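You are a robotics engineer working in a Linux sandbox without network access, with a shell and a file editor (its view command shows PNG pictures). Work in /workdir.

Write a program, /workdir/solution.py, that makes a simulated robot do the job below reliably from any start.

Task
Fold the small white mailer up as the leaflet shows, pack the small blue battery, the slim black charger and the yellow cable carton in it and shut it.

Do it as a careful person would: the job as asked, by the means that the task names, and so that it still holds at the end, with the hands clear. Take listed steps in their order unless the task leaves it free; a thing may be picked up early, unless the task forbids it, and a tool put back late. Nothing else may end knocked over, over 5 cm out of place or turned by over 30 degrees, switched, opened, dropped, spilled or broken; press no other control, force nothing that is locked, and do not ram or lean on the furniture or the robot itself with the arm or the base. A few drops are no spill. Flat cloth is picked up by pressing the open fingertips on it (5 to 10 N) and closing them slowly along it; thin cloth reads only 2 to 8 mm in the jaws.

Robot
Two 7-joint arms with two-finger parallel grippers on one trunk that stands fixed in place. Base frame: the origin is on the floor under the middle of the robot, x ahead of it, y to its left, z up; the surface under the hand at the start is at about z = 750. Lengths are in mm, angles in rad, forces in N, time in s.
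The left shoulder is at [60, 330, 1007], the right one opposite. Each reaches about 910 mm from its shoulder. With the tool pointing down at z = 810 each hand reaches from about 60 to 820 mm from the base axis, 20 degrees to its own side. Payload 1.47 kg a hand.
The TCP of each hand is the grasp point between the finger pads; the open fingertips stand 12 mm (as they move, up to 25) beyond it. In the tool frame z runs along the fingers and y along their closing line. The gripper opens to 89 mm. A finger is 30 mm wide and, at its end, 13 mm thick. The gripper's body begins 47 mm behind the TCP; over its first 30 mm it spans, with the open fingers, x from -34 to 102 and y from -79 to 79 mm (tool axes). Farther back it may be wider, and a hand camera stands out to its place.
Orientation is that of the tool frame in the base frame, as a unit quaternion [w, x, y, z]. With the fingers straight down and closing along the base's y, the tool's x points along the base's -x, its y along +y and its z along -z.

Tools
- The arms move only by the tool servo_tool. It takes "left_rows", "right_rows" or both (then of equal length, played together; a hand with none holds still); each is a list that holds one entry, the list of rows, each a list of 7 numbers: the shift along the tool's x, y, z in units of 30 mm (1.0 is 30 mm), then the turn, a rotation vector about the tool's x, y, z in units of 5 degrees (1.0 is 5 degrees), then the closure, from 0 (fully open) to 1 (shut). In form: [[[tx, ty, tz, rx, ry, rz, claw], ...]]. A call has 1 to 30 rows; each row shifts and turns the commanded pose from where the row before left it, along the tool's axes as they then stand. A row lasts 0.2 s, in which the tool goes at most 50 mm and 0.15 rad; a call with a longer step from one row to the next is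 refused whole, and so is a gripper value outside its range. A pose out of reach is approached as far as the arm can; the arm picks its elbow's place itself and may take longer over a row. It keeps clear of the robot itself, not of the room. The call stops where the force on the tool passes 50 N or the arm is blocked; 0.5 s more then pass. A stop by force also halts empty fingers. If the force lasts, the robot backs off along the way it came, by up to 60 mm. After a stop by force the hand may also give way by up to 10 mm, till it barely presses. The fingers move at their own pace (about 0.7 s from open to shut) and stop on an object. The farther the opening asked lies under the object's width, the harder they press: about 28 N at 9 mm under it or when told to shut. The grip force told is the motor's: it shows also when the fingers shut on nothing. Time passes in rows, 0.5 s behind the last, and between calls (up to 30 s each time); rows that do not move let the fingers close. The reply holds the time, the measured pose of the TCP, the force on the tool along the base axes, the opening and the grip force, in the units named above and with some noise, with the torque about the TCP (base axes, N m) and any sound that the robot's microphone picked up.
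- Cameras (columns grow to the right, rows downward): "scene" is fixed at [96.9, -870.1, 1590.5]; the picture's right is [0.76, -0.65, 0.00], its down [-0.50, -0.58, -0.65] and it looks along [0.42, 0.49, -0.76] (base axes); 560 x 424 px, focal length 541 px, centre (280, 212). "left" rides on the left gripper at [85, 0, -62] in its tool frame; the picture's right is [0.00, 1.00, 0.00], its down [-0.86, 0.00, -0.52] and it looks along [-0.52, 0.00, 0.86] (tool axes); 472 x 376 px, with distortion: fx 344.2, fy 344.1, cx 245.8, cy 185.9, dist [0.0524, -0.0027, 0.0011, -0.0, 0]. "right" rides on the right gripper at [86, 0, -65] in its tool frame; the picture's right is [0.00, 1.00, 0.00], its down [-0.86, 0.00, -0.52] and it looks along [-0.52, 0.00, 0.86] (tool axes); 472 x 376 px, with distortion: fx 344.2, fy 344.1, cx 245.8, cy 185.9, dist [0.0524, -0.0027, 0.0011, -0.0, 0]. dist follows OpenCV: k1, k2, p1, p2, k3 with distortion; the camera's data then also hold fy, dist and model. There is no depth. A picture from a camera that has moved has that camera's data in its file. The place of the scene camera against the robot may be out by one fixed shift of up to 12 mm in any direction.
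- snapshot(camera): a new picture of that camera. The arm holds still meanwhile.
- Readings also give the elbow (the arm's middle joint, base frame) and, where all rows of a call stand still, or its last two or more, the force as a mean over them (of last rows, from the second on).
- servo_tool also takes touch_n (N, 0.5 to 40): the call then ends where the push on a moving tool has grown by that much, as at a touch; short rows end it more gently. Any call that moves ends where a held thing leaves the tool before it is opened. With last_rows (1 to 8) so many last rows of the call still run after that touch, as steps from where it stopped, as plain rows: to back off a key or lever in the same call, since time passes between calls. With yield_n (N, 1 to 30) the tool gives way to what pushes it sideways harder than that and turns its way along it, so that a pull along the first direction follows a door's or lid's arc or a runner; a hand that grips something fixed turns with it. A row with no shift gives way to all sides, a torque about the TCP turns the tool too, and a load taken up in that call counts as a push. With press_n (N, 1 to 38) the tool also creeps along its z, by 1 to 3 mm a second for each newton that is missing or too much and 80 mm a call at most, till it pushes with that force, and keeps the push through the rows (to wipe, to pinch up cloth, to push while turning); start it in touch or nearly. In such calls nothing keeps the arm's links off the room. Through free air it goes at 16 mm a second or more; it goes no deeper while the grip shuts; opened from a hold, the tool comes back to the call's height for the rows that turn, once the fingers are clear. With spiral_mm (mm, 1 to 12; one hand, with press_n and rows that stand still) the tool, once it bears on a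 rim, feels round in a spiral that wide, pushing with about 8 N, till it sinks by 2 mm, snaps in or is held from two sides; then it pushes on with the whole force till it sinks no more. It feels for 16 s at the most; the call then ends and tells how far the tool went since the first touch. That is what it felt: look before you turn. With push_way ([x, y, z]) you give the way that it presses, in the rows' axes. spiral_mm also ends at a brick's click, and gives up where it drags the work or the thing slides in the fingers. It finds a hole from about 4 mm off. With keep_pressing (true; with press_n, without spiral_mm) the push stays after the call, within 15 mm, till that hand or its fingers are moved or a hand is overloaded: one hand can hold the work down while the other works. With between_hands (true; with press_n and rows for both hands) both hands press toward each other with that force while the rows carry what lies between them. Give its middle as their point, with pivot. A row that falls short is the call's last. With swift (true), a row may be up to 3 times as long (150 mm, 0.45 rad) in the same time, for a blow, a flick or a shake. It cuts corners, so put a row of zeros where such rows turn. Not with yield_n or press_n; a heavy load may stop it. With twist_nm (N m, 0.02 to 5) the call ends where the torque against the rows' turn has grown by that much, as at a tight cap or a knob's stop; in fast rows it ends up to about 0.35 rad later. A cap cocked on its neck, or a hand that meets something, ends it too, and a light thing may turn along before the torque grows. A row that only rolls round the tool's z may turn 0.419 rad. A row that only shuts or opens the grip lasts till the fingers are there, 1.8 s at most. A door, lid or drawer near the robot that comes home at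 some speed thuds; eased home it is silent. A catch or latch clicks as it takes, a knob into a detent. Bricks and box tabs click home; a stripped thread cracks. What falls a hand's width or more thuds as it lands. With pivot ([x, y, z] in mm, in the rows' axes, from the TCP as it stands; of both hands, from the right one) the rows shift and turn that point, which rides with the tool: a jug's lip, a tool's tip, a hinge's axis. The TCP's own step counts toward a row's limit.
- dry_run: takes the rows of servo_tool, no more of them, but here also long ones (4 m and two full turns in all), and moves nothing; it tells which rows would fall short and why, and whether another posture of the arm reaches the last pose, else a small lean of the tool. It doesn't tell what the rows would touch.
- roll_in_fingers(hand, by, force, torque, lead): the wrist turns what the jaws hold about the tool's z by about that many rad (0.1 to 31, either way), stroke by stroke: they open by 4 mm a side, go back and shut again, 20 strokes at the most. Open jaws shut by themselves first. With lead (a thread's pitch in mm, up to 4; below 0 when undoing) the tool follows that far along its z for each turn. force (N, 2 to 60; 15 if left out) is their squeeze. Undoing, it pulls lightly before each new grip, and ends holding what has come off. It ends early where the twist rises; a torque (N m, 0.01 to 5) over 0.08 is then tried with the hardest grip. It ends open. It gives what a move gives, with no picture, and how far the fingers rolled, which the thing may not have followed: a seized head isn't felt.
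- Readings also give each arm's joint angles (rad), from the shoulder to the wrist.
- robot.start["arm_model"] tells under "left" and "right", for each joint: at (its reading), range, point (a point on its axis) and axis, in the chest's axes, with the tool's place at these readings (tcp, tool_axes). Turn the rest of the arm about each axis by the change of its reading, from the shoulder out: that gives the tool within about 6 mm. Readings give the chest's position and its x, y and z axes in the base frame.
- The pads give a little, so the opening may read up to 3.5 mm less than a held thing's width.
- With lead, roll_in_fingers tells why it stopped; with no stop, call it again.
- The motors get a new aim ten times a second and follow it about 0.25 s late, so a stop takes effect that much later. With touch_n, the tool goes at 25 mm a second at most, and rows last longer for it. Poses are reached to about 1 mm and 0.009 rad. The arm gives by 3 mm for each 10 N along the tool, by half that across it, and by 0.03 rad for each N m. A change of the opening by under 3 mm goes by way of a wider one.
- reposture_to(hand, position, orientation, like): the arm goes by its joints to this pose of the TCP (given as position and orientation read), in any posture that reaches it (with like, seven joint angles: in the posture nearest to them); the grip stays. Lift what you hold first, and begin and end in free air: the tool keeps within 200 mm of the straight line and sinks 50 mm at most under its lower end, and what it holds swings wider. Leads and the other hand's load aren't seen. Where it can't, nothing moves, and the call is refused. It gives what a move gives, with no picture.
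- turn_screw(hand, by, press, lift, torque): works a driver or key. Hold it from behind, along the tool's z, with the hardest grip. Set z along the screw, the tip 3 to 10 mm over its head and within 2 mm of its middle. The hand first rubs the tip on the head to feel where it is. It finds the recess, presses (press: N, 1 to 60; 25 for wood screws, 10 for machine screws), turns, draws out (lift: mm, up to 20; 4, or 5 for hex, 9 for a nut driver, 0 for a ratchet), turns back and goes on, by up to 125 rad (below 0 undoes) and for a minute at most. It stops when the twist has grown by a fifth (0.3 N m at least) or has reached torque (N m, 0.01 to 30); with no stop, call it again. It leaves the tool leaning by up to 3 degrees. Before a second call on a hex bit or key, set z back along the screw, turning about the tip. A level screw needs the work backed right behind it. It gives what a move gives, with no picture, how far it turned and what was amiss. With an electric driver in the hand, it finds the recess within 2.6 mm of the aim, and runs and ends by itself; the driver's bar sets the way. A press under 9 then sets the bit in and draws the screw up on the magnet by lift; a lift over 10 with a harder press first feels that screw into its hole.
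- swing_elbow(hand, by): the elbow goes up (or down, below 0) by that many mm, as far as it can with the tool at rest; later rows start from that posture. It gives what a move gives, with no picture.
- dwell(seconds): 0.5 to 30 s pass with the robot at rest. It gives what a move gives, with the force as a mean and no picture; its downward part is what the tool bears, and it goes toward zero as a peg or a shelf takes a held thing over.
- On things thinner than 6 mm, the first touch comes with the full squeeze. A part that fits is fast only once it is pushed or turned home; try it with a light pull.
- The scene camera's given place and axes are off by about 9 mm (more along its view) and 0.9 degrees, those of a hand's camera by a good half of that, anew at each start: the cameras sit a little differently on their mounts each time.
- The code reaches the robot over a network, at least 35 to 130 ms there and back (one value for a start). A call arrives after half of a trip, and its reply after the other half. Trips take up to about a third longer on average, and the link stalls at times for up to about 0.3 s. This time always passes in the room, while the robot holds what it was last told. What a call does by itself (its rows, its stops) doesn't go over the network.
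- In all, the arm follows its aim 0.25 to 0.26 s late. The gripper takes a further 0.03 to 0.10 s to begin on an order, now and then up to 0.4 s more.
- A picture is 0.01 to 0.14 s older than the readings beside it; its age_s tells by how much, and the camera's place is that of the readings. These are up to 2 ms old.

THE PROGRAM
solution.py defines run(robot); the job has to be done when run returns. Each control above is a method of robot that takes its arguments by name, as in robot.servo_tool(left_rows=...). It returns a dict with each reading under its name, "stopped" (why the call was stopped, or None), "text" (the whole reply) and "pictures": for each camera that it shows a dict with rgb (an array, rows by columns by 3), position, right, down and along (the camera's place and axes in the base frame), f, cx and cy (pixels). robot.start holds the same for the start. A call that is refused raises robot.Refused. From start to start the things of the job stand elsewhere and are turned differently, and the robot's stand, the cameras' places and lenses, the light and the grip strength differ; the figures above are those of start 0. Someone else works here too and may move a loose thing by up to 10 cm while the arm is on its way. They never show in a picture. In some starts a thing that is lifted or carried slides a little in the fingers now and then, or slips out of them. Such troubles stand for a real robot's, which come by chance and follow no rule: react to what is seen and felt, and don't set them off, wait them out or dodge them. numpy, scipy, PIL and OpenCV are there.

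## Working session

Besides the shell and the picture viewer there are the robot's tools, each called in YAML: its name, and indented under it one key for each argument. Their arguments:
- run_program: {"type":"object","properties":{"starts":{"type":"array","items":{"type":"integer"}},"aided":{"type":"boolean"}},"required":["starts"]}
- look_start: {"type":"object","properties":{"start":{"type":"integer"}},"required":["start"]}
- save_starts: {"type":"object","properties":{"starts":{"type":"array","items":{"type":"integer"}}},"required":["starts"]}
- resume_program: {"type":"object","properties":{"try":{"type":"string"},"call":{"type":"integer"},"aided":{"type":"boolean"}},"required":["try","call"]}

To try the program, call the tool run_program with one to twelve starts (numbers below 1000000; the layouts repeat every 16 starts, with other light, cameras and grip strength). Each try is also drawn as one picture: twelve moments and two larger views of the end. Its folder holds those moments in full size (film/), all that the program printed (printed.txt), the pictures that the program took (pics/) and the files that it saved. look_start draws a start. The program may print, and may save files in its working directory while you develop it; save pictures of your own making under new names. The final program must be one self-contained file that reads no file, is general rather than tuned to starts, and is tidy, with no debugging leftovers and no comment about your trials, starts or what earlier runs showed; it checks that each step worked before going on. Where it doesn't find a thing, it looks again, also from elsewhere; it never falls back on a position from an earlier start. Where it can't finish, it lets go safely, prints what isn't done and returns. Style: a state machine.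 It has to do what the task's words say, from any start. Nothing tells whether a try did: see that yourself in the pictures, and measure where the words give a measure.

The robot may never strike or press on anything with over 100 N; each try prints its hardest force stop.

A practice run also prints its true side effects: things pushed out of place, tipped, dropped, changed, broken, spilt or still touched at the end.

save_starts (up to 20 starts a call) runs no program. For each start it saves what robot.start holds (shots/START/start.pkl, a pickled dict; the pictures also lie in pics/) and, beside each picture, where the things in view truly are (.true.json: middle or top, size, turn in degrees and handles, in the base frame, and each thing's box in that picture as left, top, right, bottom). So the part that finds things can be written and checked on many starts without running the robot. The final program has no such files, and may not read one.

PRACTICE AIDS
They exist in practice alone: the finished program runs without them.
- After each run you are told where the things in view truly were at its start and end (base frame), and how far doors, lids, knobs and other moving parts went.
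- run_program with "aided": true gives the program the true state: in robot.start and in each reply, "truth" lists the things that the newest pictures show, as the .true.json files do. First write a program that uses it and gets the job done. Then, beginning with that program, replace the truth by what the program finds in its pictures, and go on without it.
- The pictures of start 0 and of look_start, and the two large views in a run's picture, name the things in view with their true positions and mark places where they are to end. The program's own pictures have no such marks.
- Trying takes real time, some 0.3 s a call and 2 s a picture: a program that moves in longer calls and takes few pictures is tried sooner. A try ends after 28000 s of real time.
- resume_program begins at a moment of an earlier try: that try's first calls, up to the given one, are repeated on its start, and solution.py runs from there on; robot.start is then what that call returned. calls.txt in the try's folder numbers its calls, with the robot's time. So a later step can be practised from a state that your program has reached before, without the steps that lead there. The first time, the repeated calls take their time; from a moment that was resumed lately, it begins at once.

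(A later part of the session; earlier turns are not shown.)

```bash
cd /workdir && wc -l dev/*.py && cat dev/lib1.py
```

```text
   15 dev/e1.py
   39 dev/e10.py
   23 dev/e11.py
   21 dev/e12.py
   30 dev/e13.py
   28 dev/e2.py
   28 dev/e3.py
   13 dev/e4.py
   23 dev/e5.py
   20 dev/e6.py
   46 dev/e7.py
   16 dev/e8.py
   20 dev/e9.py
   22 dev/fitik.py
   21 dev/fitk.py
  128 dev/geo.py
  100 dev/lib0.py
  191 dev/lib1.py
   73 dev/mock.py
   15 dev/mont.py
    8 dev/r1.py
   11 dev/r2.py
  203 dev/s1.py
   23 dev/vis.py
 1117 total
import re, math, time, pickle, sys
from collections import namedtuple
import numpy as np
import cv2
from scipy.spatial.transform import Rotation

X, Y, Z = np.eye(3)
HANDS = ('left', 'right')
SIDE = {'left': -1, 'right': 1}
OTHER = {'left': 'right', 'right': 'left'}
SHOULDER = {'left': np.array([60., 330.]), 'right': np.array([60., -330.])}
_log = open('log.txt', 'w')
def log(*a): print(*a, file=_log, flush=True)
def vec(*a): return np.array(a, float)
def unit(v): return np.asarray(v, float) / np.linalg.norm(v)
def sind(a): return math.sin(math.radians(a))
def cosd(a): return math.cos(math.radians(a))
def wrap(a): return (a + 180) % 360 - 180
def heading(v): return math.degrees(math.atan2(v[1], v[0]))
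def flat(azimuth): return vec(cosd(azimuth), sind(azimuth), 0)
def expm(rotvec): return cv2.Rodrigues(np.asarray(rotvec, float))[0]
def logm(R): return Rotation.from_matrix(R).as_rotvec()
def rot(axis, deg): return expm(unit(axis) * math.radians(deg))
def tip_length(claw):
    return float(np.interp(claw, np.linspace(0, 1, 9), [12.1, 16.4, 19.6, 22.0, 23.8, 24.9, 25.4, 25.2, 24.4]))
def claw_for(width): return 1 - width / 88.9
def upright(azimuth):
    x = flat(azimuth)
    return np.column_stack([x, np.cross(-Z, x), -Z])
def grip(camera, lean_to=0., lean=0.):
    return rot(flat(lean_to + 90), lean) @ upright(camera)
def swing_twist(R):
    axis = np.cross(-Z, R[:, 2]); n = np.linalg.norm(axis)
    swing = axis / n * math.atan2(n, -R[2, 2]) if n > 1e-9 else np.zeros(3)
    return swing, heading(expm(-swing) @ R[:, 0])

Way = namedtuple('Way', 'p R claw rows')
def tip_at(point, R, claw=1., off=(0, 0, 0), rows=1):
    return Way(vec(*point) - R @ (vec(*off) + tip_length(claw) * Z), R, claw, rows)
def mirrored(w, side):
    if side > 0: return w
    M = np.diag([-1., 1, 1])
    return w._replace(p=M @ w.p, R=M @ w.R @ np.diag([1., -1, 1]))

class Arm:
    """Foresees the joint angles: the arm follows the tool with the least joint motion."""
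    def __init__(s, model, chest):
        s.m = {k: np.array(v, float) for k, v in model.items()}; s.chest = vec(*chest)
    def forward(s, q):
        R, t, axes, points = np.eye(3), s.chest, [], []
        for a, c, turn in zip(s.m['axis'], s.m['point'], q - s.m['at']):
            axes.append(R @ a); points.append(R @ c + t)
            S = expm(a * turn); t = t + R @ (c - S @ c); R = R @ S
        return R @ s.m['tcp'] + t, R @ s.m['tool_axes'].T, np.array(axes), np.array(points)
    def follow(s, q, p, R):
        for _ in range(2):
            at, S, axes, points = s.forward(q)
            J = np.r_[np.cross(axes, at - points).T / 300, axes.T]
            q = q + J.T @ np.linalg.solve(J @ J.T + 1e-4 * np.eye(6), np.r_[(p - at) / 300, logm(R @ S.T)])
        return q
    def elbow(s, q): return s.forward(q)[3][3]
    def slack(s, q):
        """How far the elbow lies under the top of its circle."""
        points = s.forward(q)[3]; axis = unit(points[5] - points[0]); d = points[3] - points[0]; d -= axis * (d @ axis)
        return np.linalg.norm(d) * math.sqrt(1 - axis[2] ** 2) - d[2]

ELBOW_OUT = {'left': 405, 'right': 470}
class Bot:
    def __init__(s, robot):
        global BOT; BOT = s
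        s.r = robot; s.last = robot.start; s.card = {}; s.tag = ''; s.mock = type(robot).__name__ == 'Fake'
        s.claw = {h: min(1., max(0., claw_for(robot.start[h+'_width']))) for h in HANDS}
        for h in HANDS:
            if robot.start[h+'_gripper_force'] > 10: s.claw[h] = 1.
        s.n = 0; s.o = vec(0, 0, 0); s.F = np.eye(3); s.truth = {}
        s.arm = {h: Arm(robot.start['arm_model'][h], robot.start['chest position']) for h in HANDS}
        s.cmd = {h: s.wpose(h) for h in HANDS}; s.note(robot.start)
        for h in HANDS:
            if np.linalg.norm(s.force(h)) > 4: s.cmd[h] = (s.cmd[h][0] - s.give(h) @ s.force(h), s.cmd[h][1])
    def note(s, r):
        for t in r.get('truth', []): s.truth[t['name']] = t
    def wpose(s, h):
        w, x, y, z = s.last[h+'_orientation']
        return vec(*s.last[h+'_position']), Rotation.from_quat([x, y, z, w]).as_matrix()
    def loc(s, p, R): return s.F.T @ (p - s.o), s.F.T @ R
    def pose(s, h): return s.loc(*s.wpose(h))
    def aim(s, h): return Way(*s.loc(*s.cmd[h]), s.claw[h], 1)
    def tip(s, h):
        p, R = s.pose(h); return p + R[:, 2] * tip_length(claw_for(s.last[h+'_width']))
    def force(s, h): return s.F.T @ vec(*s.last.get(h+'_mean force', s.last[h+'_ft_force']))
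    def give(s, h):
        """The arm's compliance in mm/N, which depends on how far it reaches out."""
        out = s.cmd[h][0][:2] - SHOULDER[h]; k = 450 / np.linalg.norm(out); A = s.F.T @ rot(Z, heading(out))
        K = np.array([[1.72, 0, -0.95 * k ** 0.6], [0, 1.17 * k ** 0.9, 0], [-0.95 * k ** 0.6, 0, 2.11 * k]])
        return A @ np.linalg.inv(K) @ A.T
    def joints(s, h): return vec(*s.last[h + '_joint angles'])
    def plan(s, h, ways, step, turn):
        p, R = s.cmd[h]; claw = s.claw[h]; poses = []; q = s.joints(h)
        swing, az = swing_twist(R)
        for w in ways:
            p1, R1 = s.o + s.F @ w.p, s.F @ w.R
            swing1, az1 = swing_twist(R1); near = wrap(az1 - az)
            claw = claw if w.claw is None else w.claw
            for roll in (near, near - math.copysign(360, near)):
                angle = math.hypot(np.linalg.norm(swing1 - swing), math.radians(roll))
                n = max(w.rows, math.ceil(np.linalg.norm(p1 - p) / step - 1e-6), math.ceil(angle / turn))
                part = [(p + t * (p1 - p), expm(swing + t * (swing1 - swing)) @ upright(az + t * roll), claw) for t in np.arange(1, n + 1) / n]
                q1 = q
                for pose in part: q1 = s.arm[h].follow(q1, *pose[:2])
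                if abs(q1[6]) < math.pi or abs(near) < 25: break
            poses += part; p, swing, az, q = p1, swing1, az + roll, q1
        return poses
    def tucked(s, h, poses):
        """How many of the poses the arm passes before its elbow would swing out."""
        q = s.joints(h); arm = s.arm[h]; before = -SIDE[h] * arm.elbow(q)[1]
        for i, (p, R, _) in enumerate(poses):
            q = arm.follow(q, p, R); out = -SIDE[h] * arm.elbow(q)[1]
            if out > max(ELBOW_OUT[h], before + 1) and arm.slack(q) > 2: return i
        return len(poses)
    def go(s, ways, step=40., turn=0.12, **kw):
        todo = {h: s.plan(h, w, step, turn) for h, w in ways.items() if w}
        n = max(map(len, todo.values()))
        for ps in todo.values(): ps += [ps[-1]] * (n - len(ps))
        while n:
            count = min(n, 30); i = 0
            for h, ps in todo.items():
                if s.tucked(h, ps[:count]) < count and s.arm[h].slack(s.joints(h)) > 1:
                    s.last = s.r.swing_elbow(hand=h, by=200); s.n += 1; log('   swing', h, np.round(s.last[h + '_elbow']))
                count = min(count, max(2, s.tucked(h, ps[:count])))
            plan = {h: ps[:count] for h, ps in todo.items()}; todo = {h: ps[count:] for h, ps in todo.items()}; n -= count
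            rows = {}; dist = {}
            for h, ps in plan.items():
                p, R = s.cmd[h]; out = []; dist[h] = 0
                for p1, R1, claw in ps[i:i+30]:
                    out.append([round(float(x), 5) for x in (*(R.T @ (p1 - p) / 30), *(np.degrees(logm(R.T @ R1)) / 5), claw)])
                    dist[h] += np.linalg.norm(p1 - p); p, R = p1, R1
                rows[h + '_rows'] = [out]; s.claw[h] = claw; s.cmd[h] = (p, R)
            s.last = s.r.servo_tool(**rows, **kw); s.n += 1; s.note(s.last)
            odd = [l for l in s.last['text'].split('\n') if l.split(':')[0].replace('left_','').replace('right_','') not in ('clock','position','orientation','ft_force','torque','width','gripper_force','joint angles','elbow','chest position','chest axes','mean force','still pressing with') and 'stops so far' not in l and 'allow a turn' not in l and 'as much as was asked' not in l]
            if odd: log('   ODD', s.n, [o.replace('approached as far as the arm can', '')[:170] for o in odd], [np.round(s.last[h+'_joint angles'], 1).tolist() for h in HANDS] if 'reach' in str(odd) else '')
            if s.last['left_elbow'][1] > 415: log('   ELBOW', s.last['left_elbow'])
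            if getattr(s, 'verbose', 0): s.say('.', list(plan))
            bad = s.last['stopped'] or any('out of reach' in l for l in odd)
            if bad and 'held thing' in str(s.last['stopped']):
                done = int(re.search(r'row (\d+)', s.last['text']).group(1)) - 1; s.say('slip')
                for h in HANDS:
                    todo[h] = plan[h][done:] + todo[h] if h in plan else [(*s.cmd[h], s.claw[h])] * (count - done + n); s.cmd[h] = s.wpose(h)
                n += count - done; continue
            for h in HANDS if bad else plan:
                p, R = s.wpose(h); q, S = s.cmd[h]
                if bad or 'press_n' in kw or 'yield_n' in kw: s.cmd[h] = (p, R)
                elif np.linalg.norm(s.last[h+'_ft_force']) < 2.5:
                    g = min(0.7, 0.1 + dist[h] / 150)
                    s.cmd[h] = (q + g * (p - q), expm(0.5 * logm(R @ S.T)) @ S)
            if bad and 'touch_n' not in kw: raise RuntimeError('stopped')
            if bad: return False
        return True
    def fast(s, ways): return s.go(ways, step=80., turn=0.33, swift=True)
    def shifted(s, h, d=(0, 0, 0), claw=None, rows=1):
        w = s.aim(h); return Way(w.p + vec(*d), w.R, claw, rows)
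    def by(s, h, d=(0, 0, 0), claw=None, rows=1, **kw): return s.go({h: [s.shifted(h, d, claw, rows)]}, **kw)
    def way(s, h, d): return [float(x) for x in s.aim(h).R.T @ unit(d)]
    def press(s, h, n, d=-Z, rows=3, keep=True):
        return s.by(h, rows=rows, press_n=n, keep_pressing=keep, push_way=s.way(h, d))
    def snap(s, cam):
        r = s.r.snapshot(camera=cam); s.n += 1; s.note(r); s.shot = r
        return r
    def say(s, tag, hs=HANDS):
        if s.mock: s.r.rec[-1]['tag'] = tag
        L = s.last; f = lambda a: '(' + ' '.join('%.1f' % x for x in a) + ')'
        log(f'[{s.n}] {tag} t={L["clock"]}', *[f'{h[0]}: {f(s.tip(h))} F{f(s.force(h))} w{L[h+"_width"]}' for h in hs], s.angles(L))
    def angles(s, r):
        o = ' '.join(f"{''.join(w[0] for w in t['name'][19:].split())}={t['now']:.0f}" for t in r.get('truth', []) if 'now' in t and 'mailer' in t['name'] and abs(t['now']) > 0.6)
        for t in r.get('truth', []):
            if t['name'] == 'small white mailer': o += f" M={np.round(s.F.T @ (vec(*t['centre']) - s.o))} y{t['yaw']:.0f} t{t['tilt']}"
        return o
    def expect(s, name, lo, hi):
        for t in s.last.get('truth', []):
            if 'now' in t and ''.join(w[0] for w in t['name'][19:].split()) == name and not lo <= t['now'] <= hi: raise RuntimeError(f'{name} is {t["now"]}')
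    def frame(s, x, y, yaw=-90): s.o = vec(x, y, 750.); s.F = rot(Z, yaw)
    def true_frame(s):
        t = s.truth['small white mailer']; s.o = vec(*t['centre'][:2], 750.); s.F = rot(Z, t['yaw'])
    def dry(s, ways, step=40., turn=0.12):
        plan = {h: s.plan(h, w, step, turn) for h, w in ways.items() if w}
        n = max(map(len, plan.values())); rows = {}
        for h, ps in plan.items():
            ps += [ps[-1]] * (n - len(ps)); p, R = s.cmd[h]; out = []
            for p1, R1, claw in ps:
                out.append([round(float(x), 5) for x in (*(R.T @ (p1 - p) / 30), *(np.degrees(logm(R.T @ R1)) / 5), claw)]); p, R = p1, R1
            rows[h + '_rows'] = [out]
        return s.r.dry_run(**rows), plan
```

```bash
cd /workdir && cat dev/s1.py && cat dev/r1.py && cat dev/last.sh dev/build.sh
```

```text
CARD = 2.8
CREASE = 51.6        # front and back creases, from the middle of the floor
WALL = 62.7
TIP = (15., 8.3)     # half sizes of the shut fingertips

def corner(point, R, towards, rows=1):
    """Shut fingers with the edge of their tip that lies `towards` a direction at `point`."""
    return tip_at(point, R, off=(math.copysign(TIP[0], R[:, 0] @ towards), 0, 0), rows=rows)

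class Job:
    def __init__(s, robot):
        s.b = Bot(robot); s.b.true_frame(); s.b.floor = 0
    def own(s, h, w): return mirrored(w, SIDE[h])
    def bear(s, h, F):
        d = 0.9 * s.b.give(h) @ (s.b.force(h) - F) * (not s.b.mock)
        return s.b.shifted(h, d, rows=max(2, math.ceil(np.linalg.norm(d) / 3.5)))
    def settle(s, h, F, n=2):
        for i in range(n): s.b.go({h: [s.bear(h, F * (0.75 if i == 0 and n > 1 else 1))]})
    def press(s, h, point, R, force, first=False):
        b = s.b; at = lambda z: corner(vec(*point, z), R, -Z)
        b.go({h: [at(14 if first else 6)]})
        if b.by(h, (0, 0, -24 if first else -9), step=2, touch_n=2.5) and not b.mock: raise RuntimeError('no touch')
        b.say('touch', [h])
        s.settle(h, vec(0, 0, force))
    def lever(s, h, holder, edge, inward, radius, push, end, hold_force=0):
        """Pushes on a flat panel's edge and lifts it by friction about its crease."""
        b = s.b; R = b.aim(h).R
        b.go({h: [corner(edge - 4 * inward + 5 * Z, R, inward), corner(edge - 4 * inward - 0.6 * Z, R, inward, 2)]})
        for i in range(7):
            ways = {h: [b.shifted(h, inward * (3.5 if push > 10 else 2.5) + Z * (0.7 if b.force(h)[2] > 2.5 else 0.3 - b.tip(h)[2] if b.tip(h)[2] > 0.5 else 0), rows=2)]}
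            if hold_force: ways[holder] = [s.bear(holder, hold_force * Z + inward * (3 - 0.4 * b.force(h) @ inward))]
            b.go(ways); b.say('push')
            if -b.force(h) @ inward > 0.7 * push or (b.mock and i == 0): break
        else: return 0.
        start = b.tip(h); angle = 0.; reach = radius - push / 1.6
        arc = lambda a: reach * (sind(a) * Z - cosd(a) * inward)
        for i in range(14):
            out = sind(angle) * Z - cosd(angle) * inward
            step = min(4 + 3.5 * i, 12, end + 2 - angle)
            b.go({h: [b.shifted(h, arc(angle + step) - arc(angle) - out * np.clip((push - b.force(h) @ out) / 2, -3, 4) * (not b.mock), rows=3)]})
            d = b.tip(h) - start; now = heading((radius - d @ inward, d[2])); b.say(f'up {now:.0f}')
            if b.force(h) @ out < 0.25 * push and not b.mock: return angle
            angle = now
            if angle > end - 2: break
        return angle
    def front_wall(s, worker, lean_to):
        b = s.b; holder = OTHER[worker]; side = SIDE[worker]; m = lambda w: s.own(worker, w)
        RH = grip(lean_to, lean_to, 25); P = grip(90)
        b.fast({holder: [corner(vec(-8 * side, 24, 150) + 90 * flat(lean_to), RH, -Z), corner((-8 * side, 24, 25), RH, -Z)],
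                worker: [m(corner((60, -150, 150), P, Y))]})
        b.go({worker: [m(corner((22, -120, 25), P, Y))]})
        s.press(holder, (-8 * side, 24), RH, 32, True); b.say('held')
        got = s.lever(worker, holder, vec(22 * side, -CREASE - WALL, 0), Y, WALL, 14, 50, 32)
        b.card['fw'] = 21
        P = grip(90, 270, 18)
        def at(a, r):
            wall = lambda a, r: vec(50, -CREASE - r * cosd(a) - 1.4 * sind(a), 1.4 + r * sind(a) - 1.4 * cosd(a))
            point = wall(a, r) if a > 72 else wall(a, WALL) + P[:, 2] * min(WALL - r, wall(a, WALL)[2] - 12)
            return m(corner(point, P, Y))
        first = at(21, 48)
        b.go({worker: [b.shifted(worker, (0, -25, 12), rows=2), first._replace(p=first.p + vec(0, -16, 25)), first._replace(p=first.p + vec(0, -16, 0))]}); b.say('behind')
        path = [at(a, np.interp(a, (72, 130), (46, 55))) for a in np.linspace(21, 130, 14)]
        b.go({worker: path}); b.card['fw'] = 130; b.say('130')
        for dz in (-12, -6, -5, -5):
            b.by(worker, (0, 1, dz), rows=3); b.card['fw'] = 146; b.say('down')
            if b.force(worker)[2] > 19: break
        b.go({worker: [path[-1]._replace(rows=2), path[-4], path[-7], path[-9], path[-9]._replace(p=path[-9].p + vec(0, -10, 50))]}); b.card['fw'] = 78; b.say('rest')
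        b.fast({holder: [b.shifted(holder, (0, 0, 30), rows=2), corner((-45 * side, 84, 25), RH, -Z)], worker: [b.shifted(worker, (0, 0, 20), rows=3), s.jaws(worker, 42, 95, -8)]})
        s.clamp(worker, 0)
        s.press(holder, (-45 * side, 84), RH, 25); b.say('back held')
        w = b.aim(worker); arc = lambda a: w._replace(p=w.p + 2 * CREASE * vec(0, 1 - cosd(a), sind(a)))
        b.go({worker: [arc(a) for a in np.linspace(5, 54, 9)] + [arc(54)]}); b.say('reverse')
        b.go({worker: [arc(a) for a in (45, 36, 28, 20)]}); b.say('eased')
        b.go({holder: [b.shifted(holder, (0, 0, 20), rows=3), b.shifted(holder, vec(0, 0, 90) + 20 * flat(lean_to))], worker: [arc(20)._replace(rows=3), arc(0)._replace(rows=2)]}); b.card['bw'] = 22; b.say('let go')
    def jaws(s, h, width, z, v=0., lean=0., u=50):
        return s.own(h, tip_at((u, -CREASE + v, z), grip(0, 0, lean), claw_for(width)))
    def clamp(s, h, force=15, lean=0., z=6.5):
        b = s.b; z += TIP[0] * sind(lean)
        b.go({h: [s.jaws(h, 42, 80, -8, lean), s.jaws(h, 42, z, -8, lean)] + [s.jaws(h, w, z, v, lean) for w, v in ((30, -7), (20, -6), (12, -4), (6, -1.5), (0, 0), (0, 0), (0, 0))]})
        b.card['fw'] = 90; b.say('pinched'); s.anchor = vec(b.tip(h)[0], -CREASE, 0)
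        if force:
            b.by(h, -force * b.give(h) @ Z, rows=4); s.follow(h); b.say('clamped')
    def unclamp(s, h, lean=0.):
        b = s.b; z = b.tip(h)[2] + 1
        b.go({h: [s.jaws(h, 0, z, 0, lean)._replace(rows=2)] + [s.jaws(h, w, z, v, lean) for w, v in ((8, -2), (16, -5), (28, -7), (42, -8), (42, -8))] + [s.jaws(h, 42, 90, -8, lean)]})
        b.card['fw'] = 78; b.say('released')
    def park(s, h, claw=1.): return s.own(h, tip_at((230, -20, 170), grip(20), claw))
    def carry(s, worker, place):
        b = s.b; holder = OTHER[worker]; w = b.aim(worker); F0 = b.F
        b.o, b.F = vec(*place, b.o[2]), rot(Z, -90); turn = b.F.T @ F0; up = 75 * Z
        b.fast({holder: [b.shifted(holder, (0, 0, 60)), s.park(holder)]})
        b.go({worker: [b.shifted(worker, up, rows=4)]}); b.say('lifted')
        b.go({worker: [w._replace(p=turn @ w.p + up, R=turn @ w.R), w._replace(p=w.p + up, rows=2)]}, step=30)
        b.go({worker: [w._replace(rows=5)]}); b.say('carried')
    def shift(s, h, place, force=15):
        b = s.b; s.follow(h); w = b.aim(h); up = b.give(h) @ b.force(h) + 8 * Z
        b.go({h: [b.shifted(h, up, rows=2)]})
        b.o = vec(*place, b.o[2])
        b.go({h: [w._replace(p=w.p + up), w._replace(p=w.p + up - 8 * Z, rows=2)]}, step=30); b.say('shifted')
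        s.settle(h, force * Z); s.follow(h); b.say('clamped')
    def follow(s, h):
        """Moves the box's frame along with the fingers that hold it."""
        b = s.b; d = b.tip(h) - s.anchor; b.o = b.o + b.F @ vec(d[0], d[1], 0)
    def back_wall(s, worker):
        b = s.b; holder = OTHER[worker]; m = lambda w: s.own(worker, w)
        RH = s.own(holder, Way(Z, grip(0, 0, 25), 1, 1)).R; spot = (170 * SIDE[holder], 0)
        b.fast({holder: [corner((*spot, 25), RH, -Z)]})
        s.press(holder, spot, RH, 28)
        s.unclamp(worker)
        P = grip(90, 0, 15)
        def at(a, r, back=0.):
            wall = lambda r: vec(-10, CREASE + r * cosd(a) + 1.4 * sind(a) + back, 1.4 + r * sind(a) - 1.4 * cosd(a))
            return m(corner(wall(r) if a > 90 else wall(217) - (217 - r) * Z, P, -Y))
        first = at(22, 190, 22)
        b.fast({worker: [first._replace(p=vec(90 * SIDE[worker], 0, 170)), first._replace(p=first.p + 90 * Z)]})
        b.go({worker: [first]}); b.say('behind')
        up = [at(a, 190) for a in np.linspace(22, 118, 17)]
        down = [at(a, r) for a, r in ((124, 175), (128, 150), (131, 125), (132, 100), (132, 78), (132, 55))]
        b.go({worker: up}); b.card['bw'] = 118; b.say('118')
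        b.go({worker: down}); b.card['bw'] = 132; b.say('132')
        for a in (143, 150, 156, 161, 165, 169, 173, 177):
            b.go({worker: [at(a, 56)._replace(rows=3)]}); b.card['bw'] = 150
            c = b.tip(worker); now = 180 - heading((CREASE - c[1] + TIP[0], c[2] - 5)); b.say(f'down {now:.0f}')
            if b.force(worker)[2] > 27 or now > 157: break
        b.go({worker: [down[-1]._replace(rows=2)] + down[-2::-1] + [up[-1]]}); b.card['bw'] = 118
        b.go({worker: [at(a, 190) for a in (108, 98, 88, 78, 70)] + [at(70, 240)]}); b.card['bw'] = 77; b.say('rest')
        b.fast({worker: [m(tip_at((90, 20, 260), grip(45), 1.)), s.jaws(worker, 42, 130, -8, 7)]})
        s.clamp(worker, 15, 7)
        b.fast({holder: [b.shifted(holder, (0, 0, 25), rows=2), b.shifted(holder, (15 * SIDE[holder], 0, 60))]})
    def ears(s, h):
        b = s.b; m = lambda w: s.own(h, w); n = 'lr'[h == 'right']
        for back, z, az, roll, lean, r in ((-1, 26, -6, -14, 65, 34), (1, 28, -10, 0, 70, 30)):
            R = grip(180 + az + roll, az, lean)
            def at(a, out=0., clear=0.):
                along = flat(-back * a); normal = flat(back * (90 - a))
                half = TIP[0] * abs(R[:, 0] @ normal) + TIP[1] * abs(R[:, 1] @ normal)
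                return m(tip_at(vec(84.7 + out, back * CREASE, z) + r * along + (1.4 + half + clear) * normal, R))
            b.fast({h: [m(tip_at((160, -70, 120), R))] * (back < 0) + [at(0, 34, 30)]})
            b.go({h: [at(0, 0, 28)]}); b.say('behind')
            name = n + 'fb'[back > 0] + 'e'
            for a0, a1 in ((0, 48), (60, 96), (108, 152)):
                b.go({h: [at(a) for a in np.linspace(a0, a1, 5)]}); b.card[name] = a1; b.say(f'ear {a1}')
            b.go({h: [at(a) for a in (135, 115, 95, 78)] + [at(78, 48)]}); b.card[name] = 80; b.say('rest')
    def turned(s, h, point, R, rows=3):
        """The hand's pose without its load, turned about a point."""
        b = s.b; w = b.aim(h); p = w.p + b.give(h) @ b.force(h)
        return w._replace(p=point + R @ (p - point), R=R @ w.R, rows=rows)
    def ear_jaws(s, h, width, z): return s.own(h, tip_at((min(84.7, 99 - width / 2), 5, z), grip(270, 270, 20), claw_for(width)))
    def hold_ears(s, h):
        b = s.b; n = 'lr'[h == 'right']
        b.fast({h: [s.own(h, tip_at((225, -20, 130), grip(200, 0, 10), claw_for(40))), s.own(h, tip_at((150, -10, 150), grip(250, 270, 5), claw_for(40))), s.ear_jaws(h, 40, 130)]})
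        b.go({h: [s.ear_jaws(h, 44, 75)._replace(p=s.ear_jaws(h, 44, 75).p + 7 * SIDE[h] * X), s.ear_jaws(h, 44, 28)._replace(p=s.ear_jaws(h, 44, 28).p + 7 * SIDE[h] * X)]}); b.say('around'); assert b.force(h)[2] < 8
        b.go({h: [s.ear_jaws(h, w, 28) for w in (28, 14, 0, 0, 0)]}); b.card.update({n + 'fe': 90, n + 'be': 90}); b.say('pinched')
        s.anchor = vec(84.7 * SIDE[h], b.tip(h)[1], 0)
    def stand_walls(s, h):
        b = s.b
        for i in range(6):
            b.go({h: [s.bear(h, (20 if i == 0 else 38) * Z)]}); b.say('down'); b.card.update(fw=91, bw=91)
            if b.force(h)[2] > 34 or b.tip(h)[2] < 12: break
        s.settle(h, 20 * Z, 1); s.follow(h); b.say('eased')
    def raise_side(s, h, tilt):
        b = s.b; m = lambda w: s.own(h, w); n = 'lr'[h == 'right']; holder = OTHER[h]
        R = grip(170, -10, 56)
        def at(u, z): return m(corner((u, -10, z), R, Z))
        def on(a, r): return at(*(vec(88.2, 1.4, 0) + r * flat(a) + 1.4 * flat(a - 90))[:2])
        down = s.turned(holder, Z, np.eye(3), 4); up = s.turned(holder, vec(88 * SIDE[holder], 0, -2), rot(Y, 10 * tilt * SIDE[holder]), 4)
        b.go({h: [at(170, 60), at(245, 55), at(245, 30)], holder: [down, up._replace(p=up.p + (1 if tilt else 42) * Z)]}); b.say('aloft')
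        b.go({h: [at(198, 30)]}); b.say('under')
        b.go({h: [on(a, 112) for a in (17, 20, 23, 26, 29)], holder: [down._replace(rows=5)]}); b.card[n + 'ow'] = 29; b.say('lifted')
        s.settle(holder, 14 * Z, 1); s.follow(holder); b.say('held')
        b.go({h: [on(a, np.interp(a, (30, 80), (112, 98))) for a in np.linspace(36, 94, 8)]}); b.card[n + 'ow'] = 90; b.say('raised')
        b.go({h: [on(a, 98) for a in (75, 60, 45)] + [at(205, 55), m(tip_at((225, -10, 70), grip(175, -10, 40)))]}); b.card[n + 'ow'] = 40; b.say('rest'); b.expect(n + 'ow', 30, 70)
    def side_wall(s, h, stand):
        b = s.b; m = lambda w: s.own(h, w); n = 'lr'[h == 'right']
        def posture(lean): return rot(X, 10) @ grip(270, 0, lean)
        def at(u, z): return m(tip_at((u, -5, z), posture(np.interp(u, (100, 200), (10, 2)))))
        def on(crease, a, r):
            """Shut fingers against a panel that stands at angle a, at r from its crease."""
            return at(*(vec(*crease, 0) + r * flat(a) + (1.4 + TIP[1] * abs(sind(a + 10))) * flat(a - 90))[:2])
        def jaws(z, width, u=89.8, lean=10):
            """Open fingers, with the outer pad's edge at u, z."""
            return m(tip_at((u - width / 2 * cosd(lean), -5, z + width / 2 * sind(lean)), posture(lean), claw_for(width)))
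        KNEE = (88.2, 64.5)
        if stand is not None:
            b.fast({h: [m(tip_at((235, -10, 125), grip(225, 0, 5))), at(230, 110), at(230, 42)]}); b.say('behind')
            b.go({h: [at(210, 52), at(185, 70), at(155, 86), at(128, 95), at(108, 96), on(KNEE, 92, 31)]}); b.card[n + 'ow'] = 90; b.say('raised'); b.expect(n + 'ow', 80, 100)
            if stand: s.stand_walls(OTHER[h])
        b.go({h: [on(KNEE, a, 21) for a in np.linspace(102, 145, 4)]}); b.card[n + 'wt'] = 50; b.say('bent')
        b.go({h: [on(KNEE, a, 21) for a in np.linspace(156, 178, 3)]}); b.card[n + 'wt'] = 90; b.say('bent')
        for i in range(5):
            if b.force(h)[2] > 24 or b.tip(h)[2] < 66: break
            b.by(h, b.give(h) @ vec(0, 0, -5) - Z, rows=2); b.say('creased')
        b.go({h: [at(67, 70), at(56, 72), at(46, 73)]}); b.card[n + 'wt'] = 82; b.say('eased')
        b.go({h: [jaws(73.5 - w * sind(10), w, 46 + w) for w in (8, 18, 30, 42, 50, 50)]}); b.say('opened')
        for part, T in ((((60, 47, 92), (56, 44), (50, 43)), 195), (((44, 41), (38, 38)), 215), (((32, 35), (27, 32)), 230)):
            b.go({h: [jaws(*a)._replace(rows=2) for a in part]}); b.card.update({n + 'wt': min(100, T - 90), n + 'iw': max(0, T - 190)}); b.say('over')
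        for ws in ((26, 20, 20), (15, 11, 11), (6, .1, .1, .1)):
            b.go({h: [jaws(25, w, min(89.8, 84.8 + w / 2), np.interp(w, (10, 32), (0, 10))) for w in ws]}); b.card[n + 'iw'] = 90; b.card[n + 'wt'] = 90; b.say('squeezed')
    def let_go(s, h, width=34, side=0):
        b = s.b; w = b.aim(h); tip = b.tip(h); at = lambda width, up: tip_at(tip + side * max(0, width - 26) / 2 - up * w.R[:, 2], w.R, claw_for(width))
        b.go({h: [at(0, 1)._replace(rows=2), at(14, 1), at(26, 1), at(width, 1), at(width, 1)]}); b.say('opened')
        b.go({h: [at(width, 50), at(width, 110)]}); b.say('clear')
def run(robot):
    j = Job(robot); b = j.b; W, A = 'right', 'left'
    try:
        b.frame(401, 33); b.card.update(fw=92, bw=92, lfe=90, lbe=90, rfe=90, rbe=90, row=90, low=25)
        if b.mock: b.fast({A: [j.ear_jaws(A, 0, 11)], W: [tip_at((100, 0, 94), grip(200)), tip_at((100, 0, 94), grip(270, 0, 10))]})
        else: b.true_frame()
        j.side_wall(W, None); j.let_go(W, 34, -X); b.snap(W)
    except (RuntimeError, AssertionError) as e: log('ABORT', e)
#!/bin/bash
cd /workdir; date +%T; for d in $(ls -d runs/* | tail -${1:-1}); do echo $d; cut -c1-${2:-230} $d/log.txt; done
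#!/bin/bash
cd /workdir/dev; cat "$@" > /workdir/solution.py; python3 -m py_compile /workdir/solution.py
```

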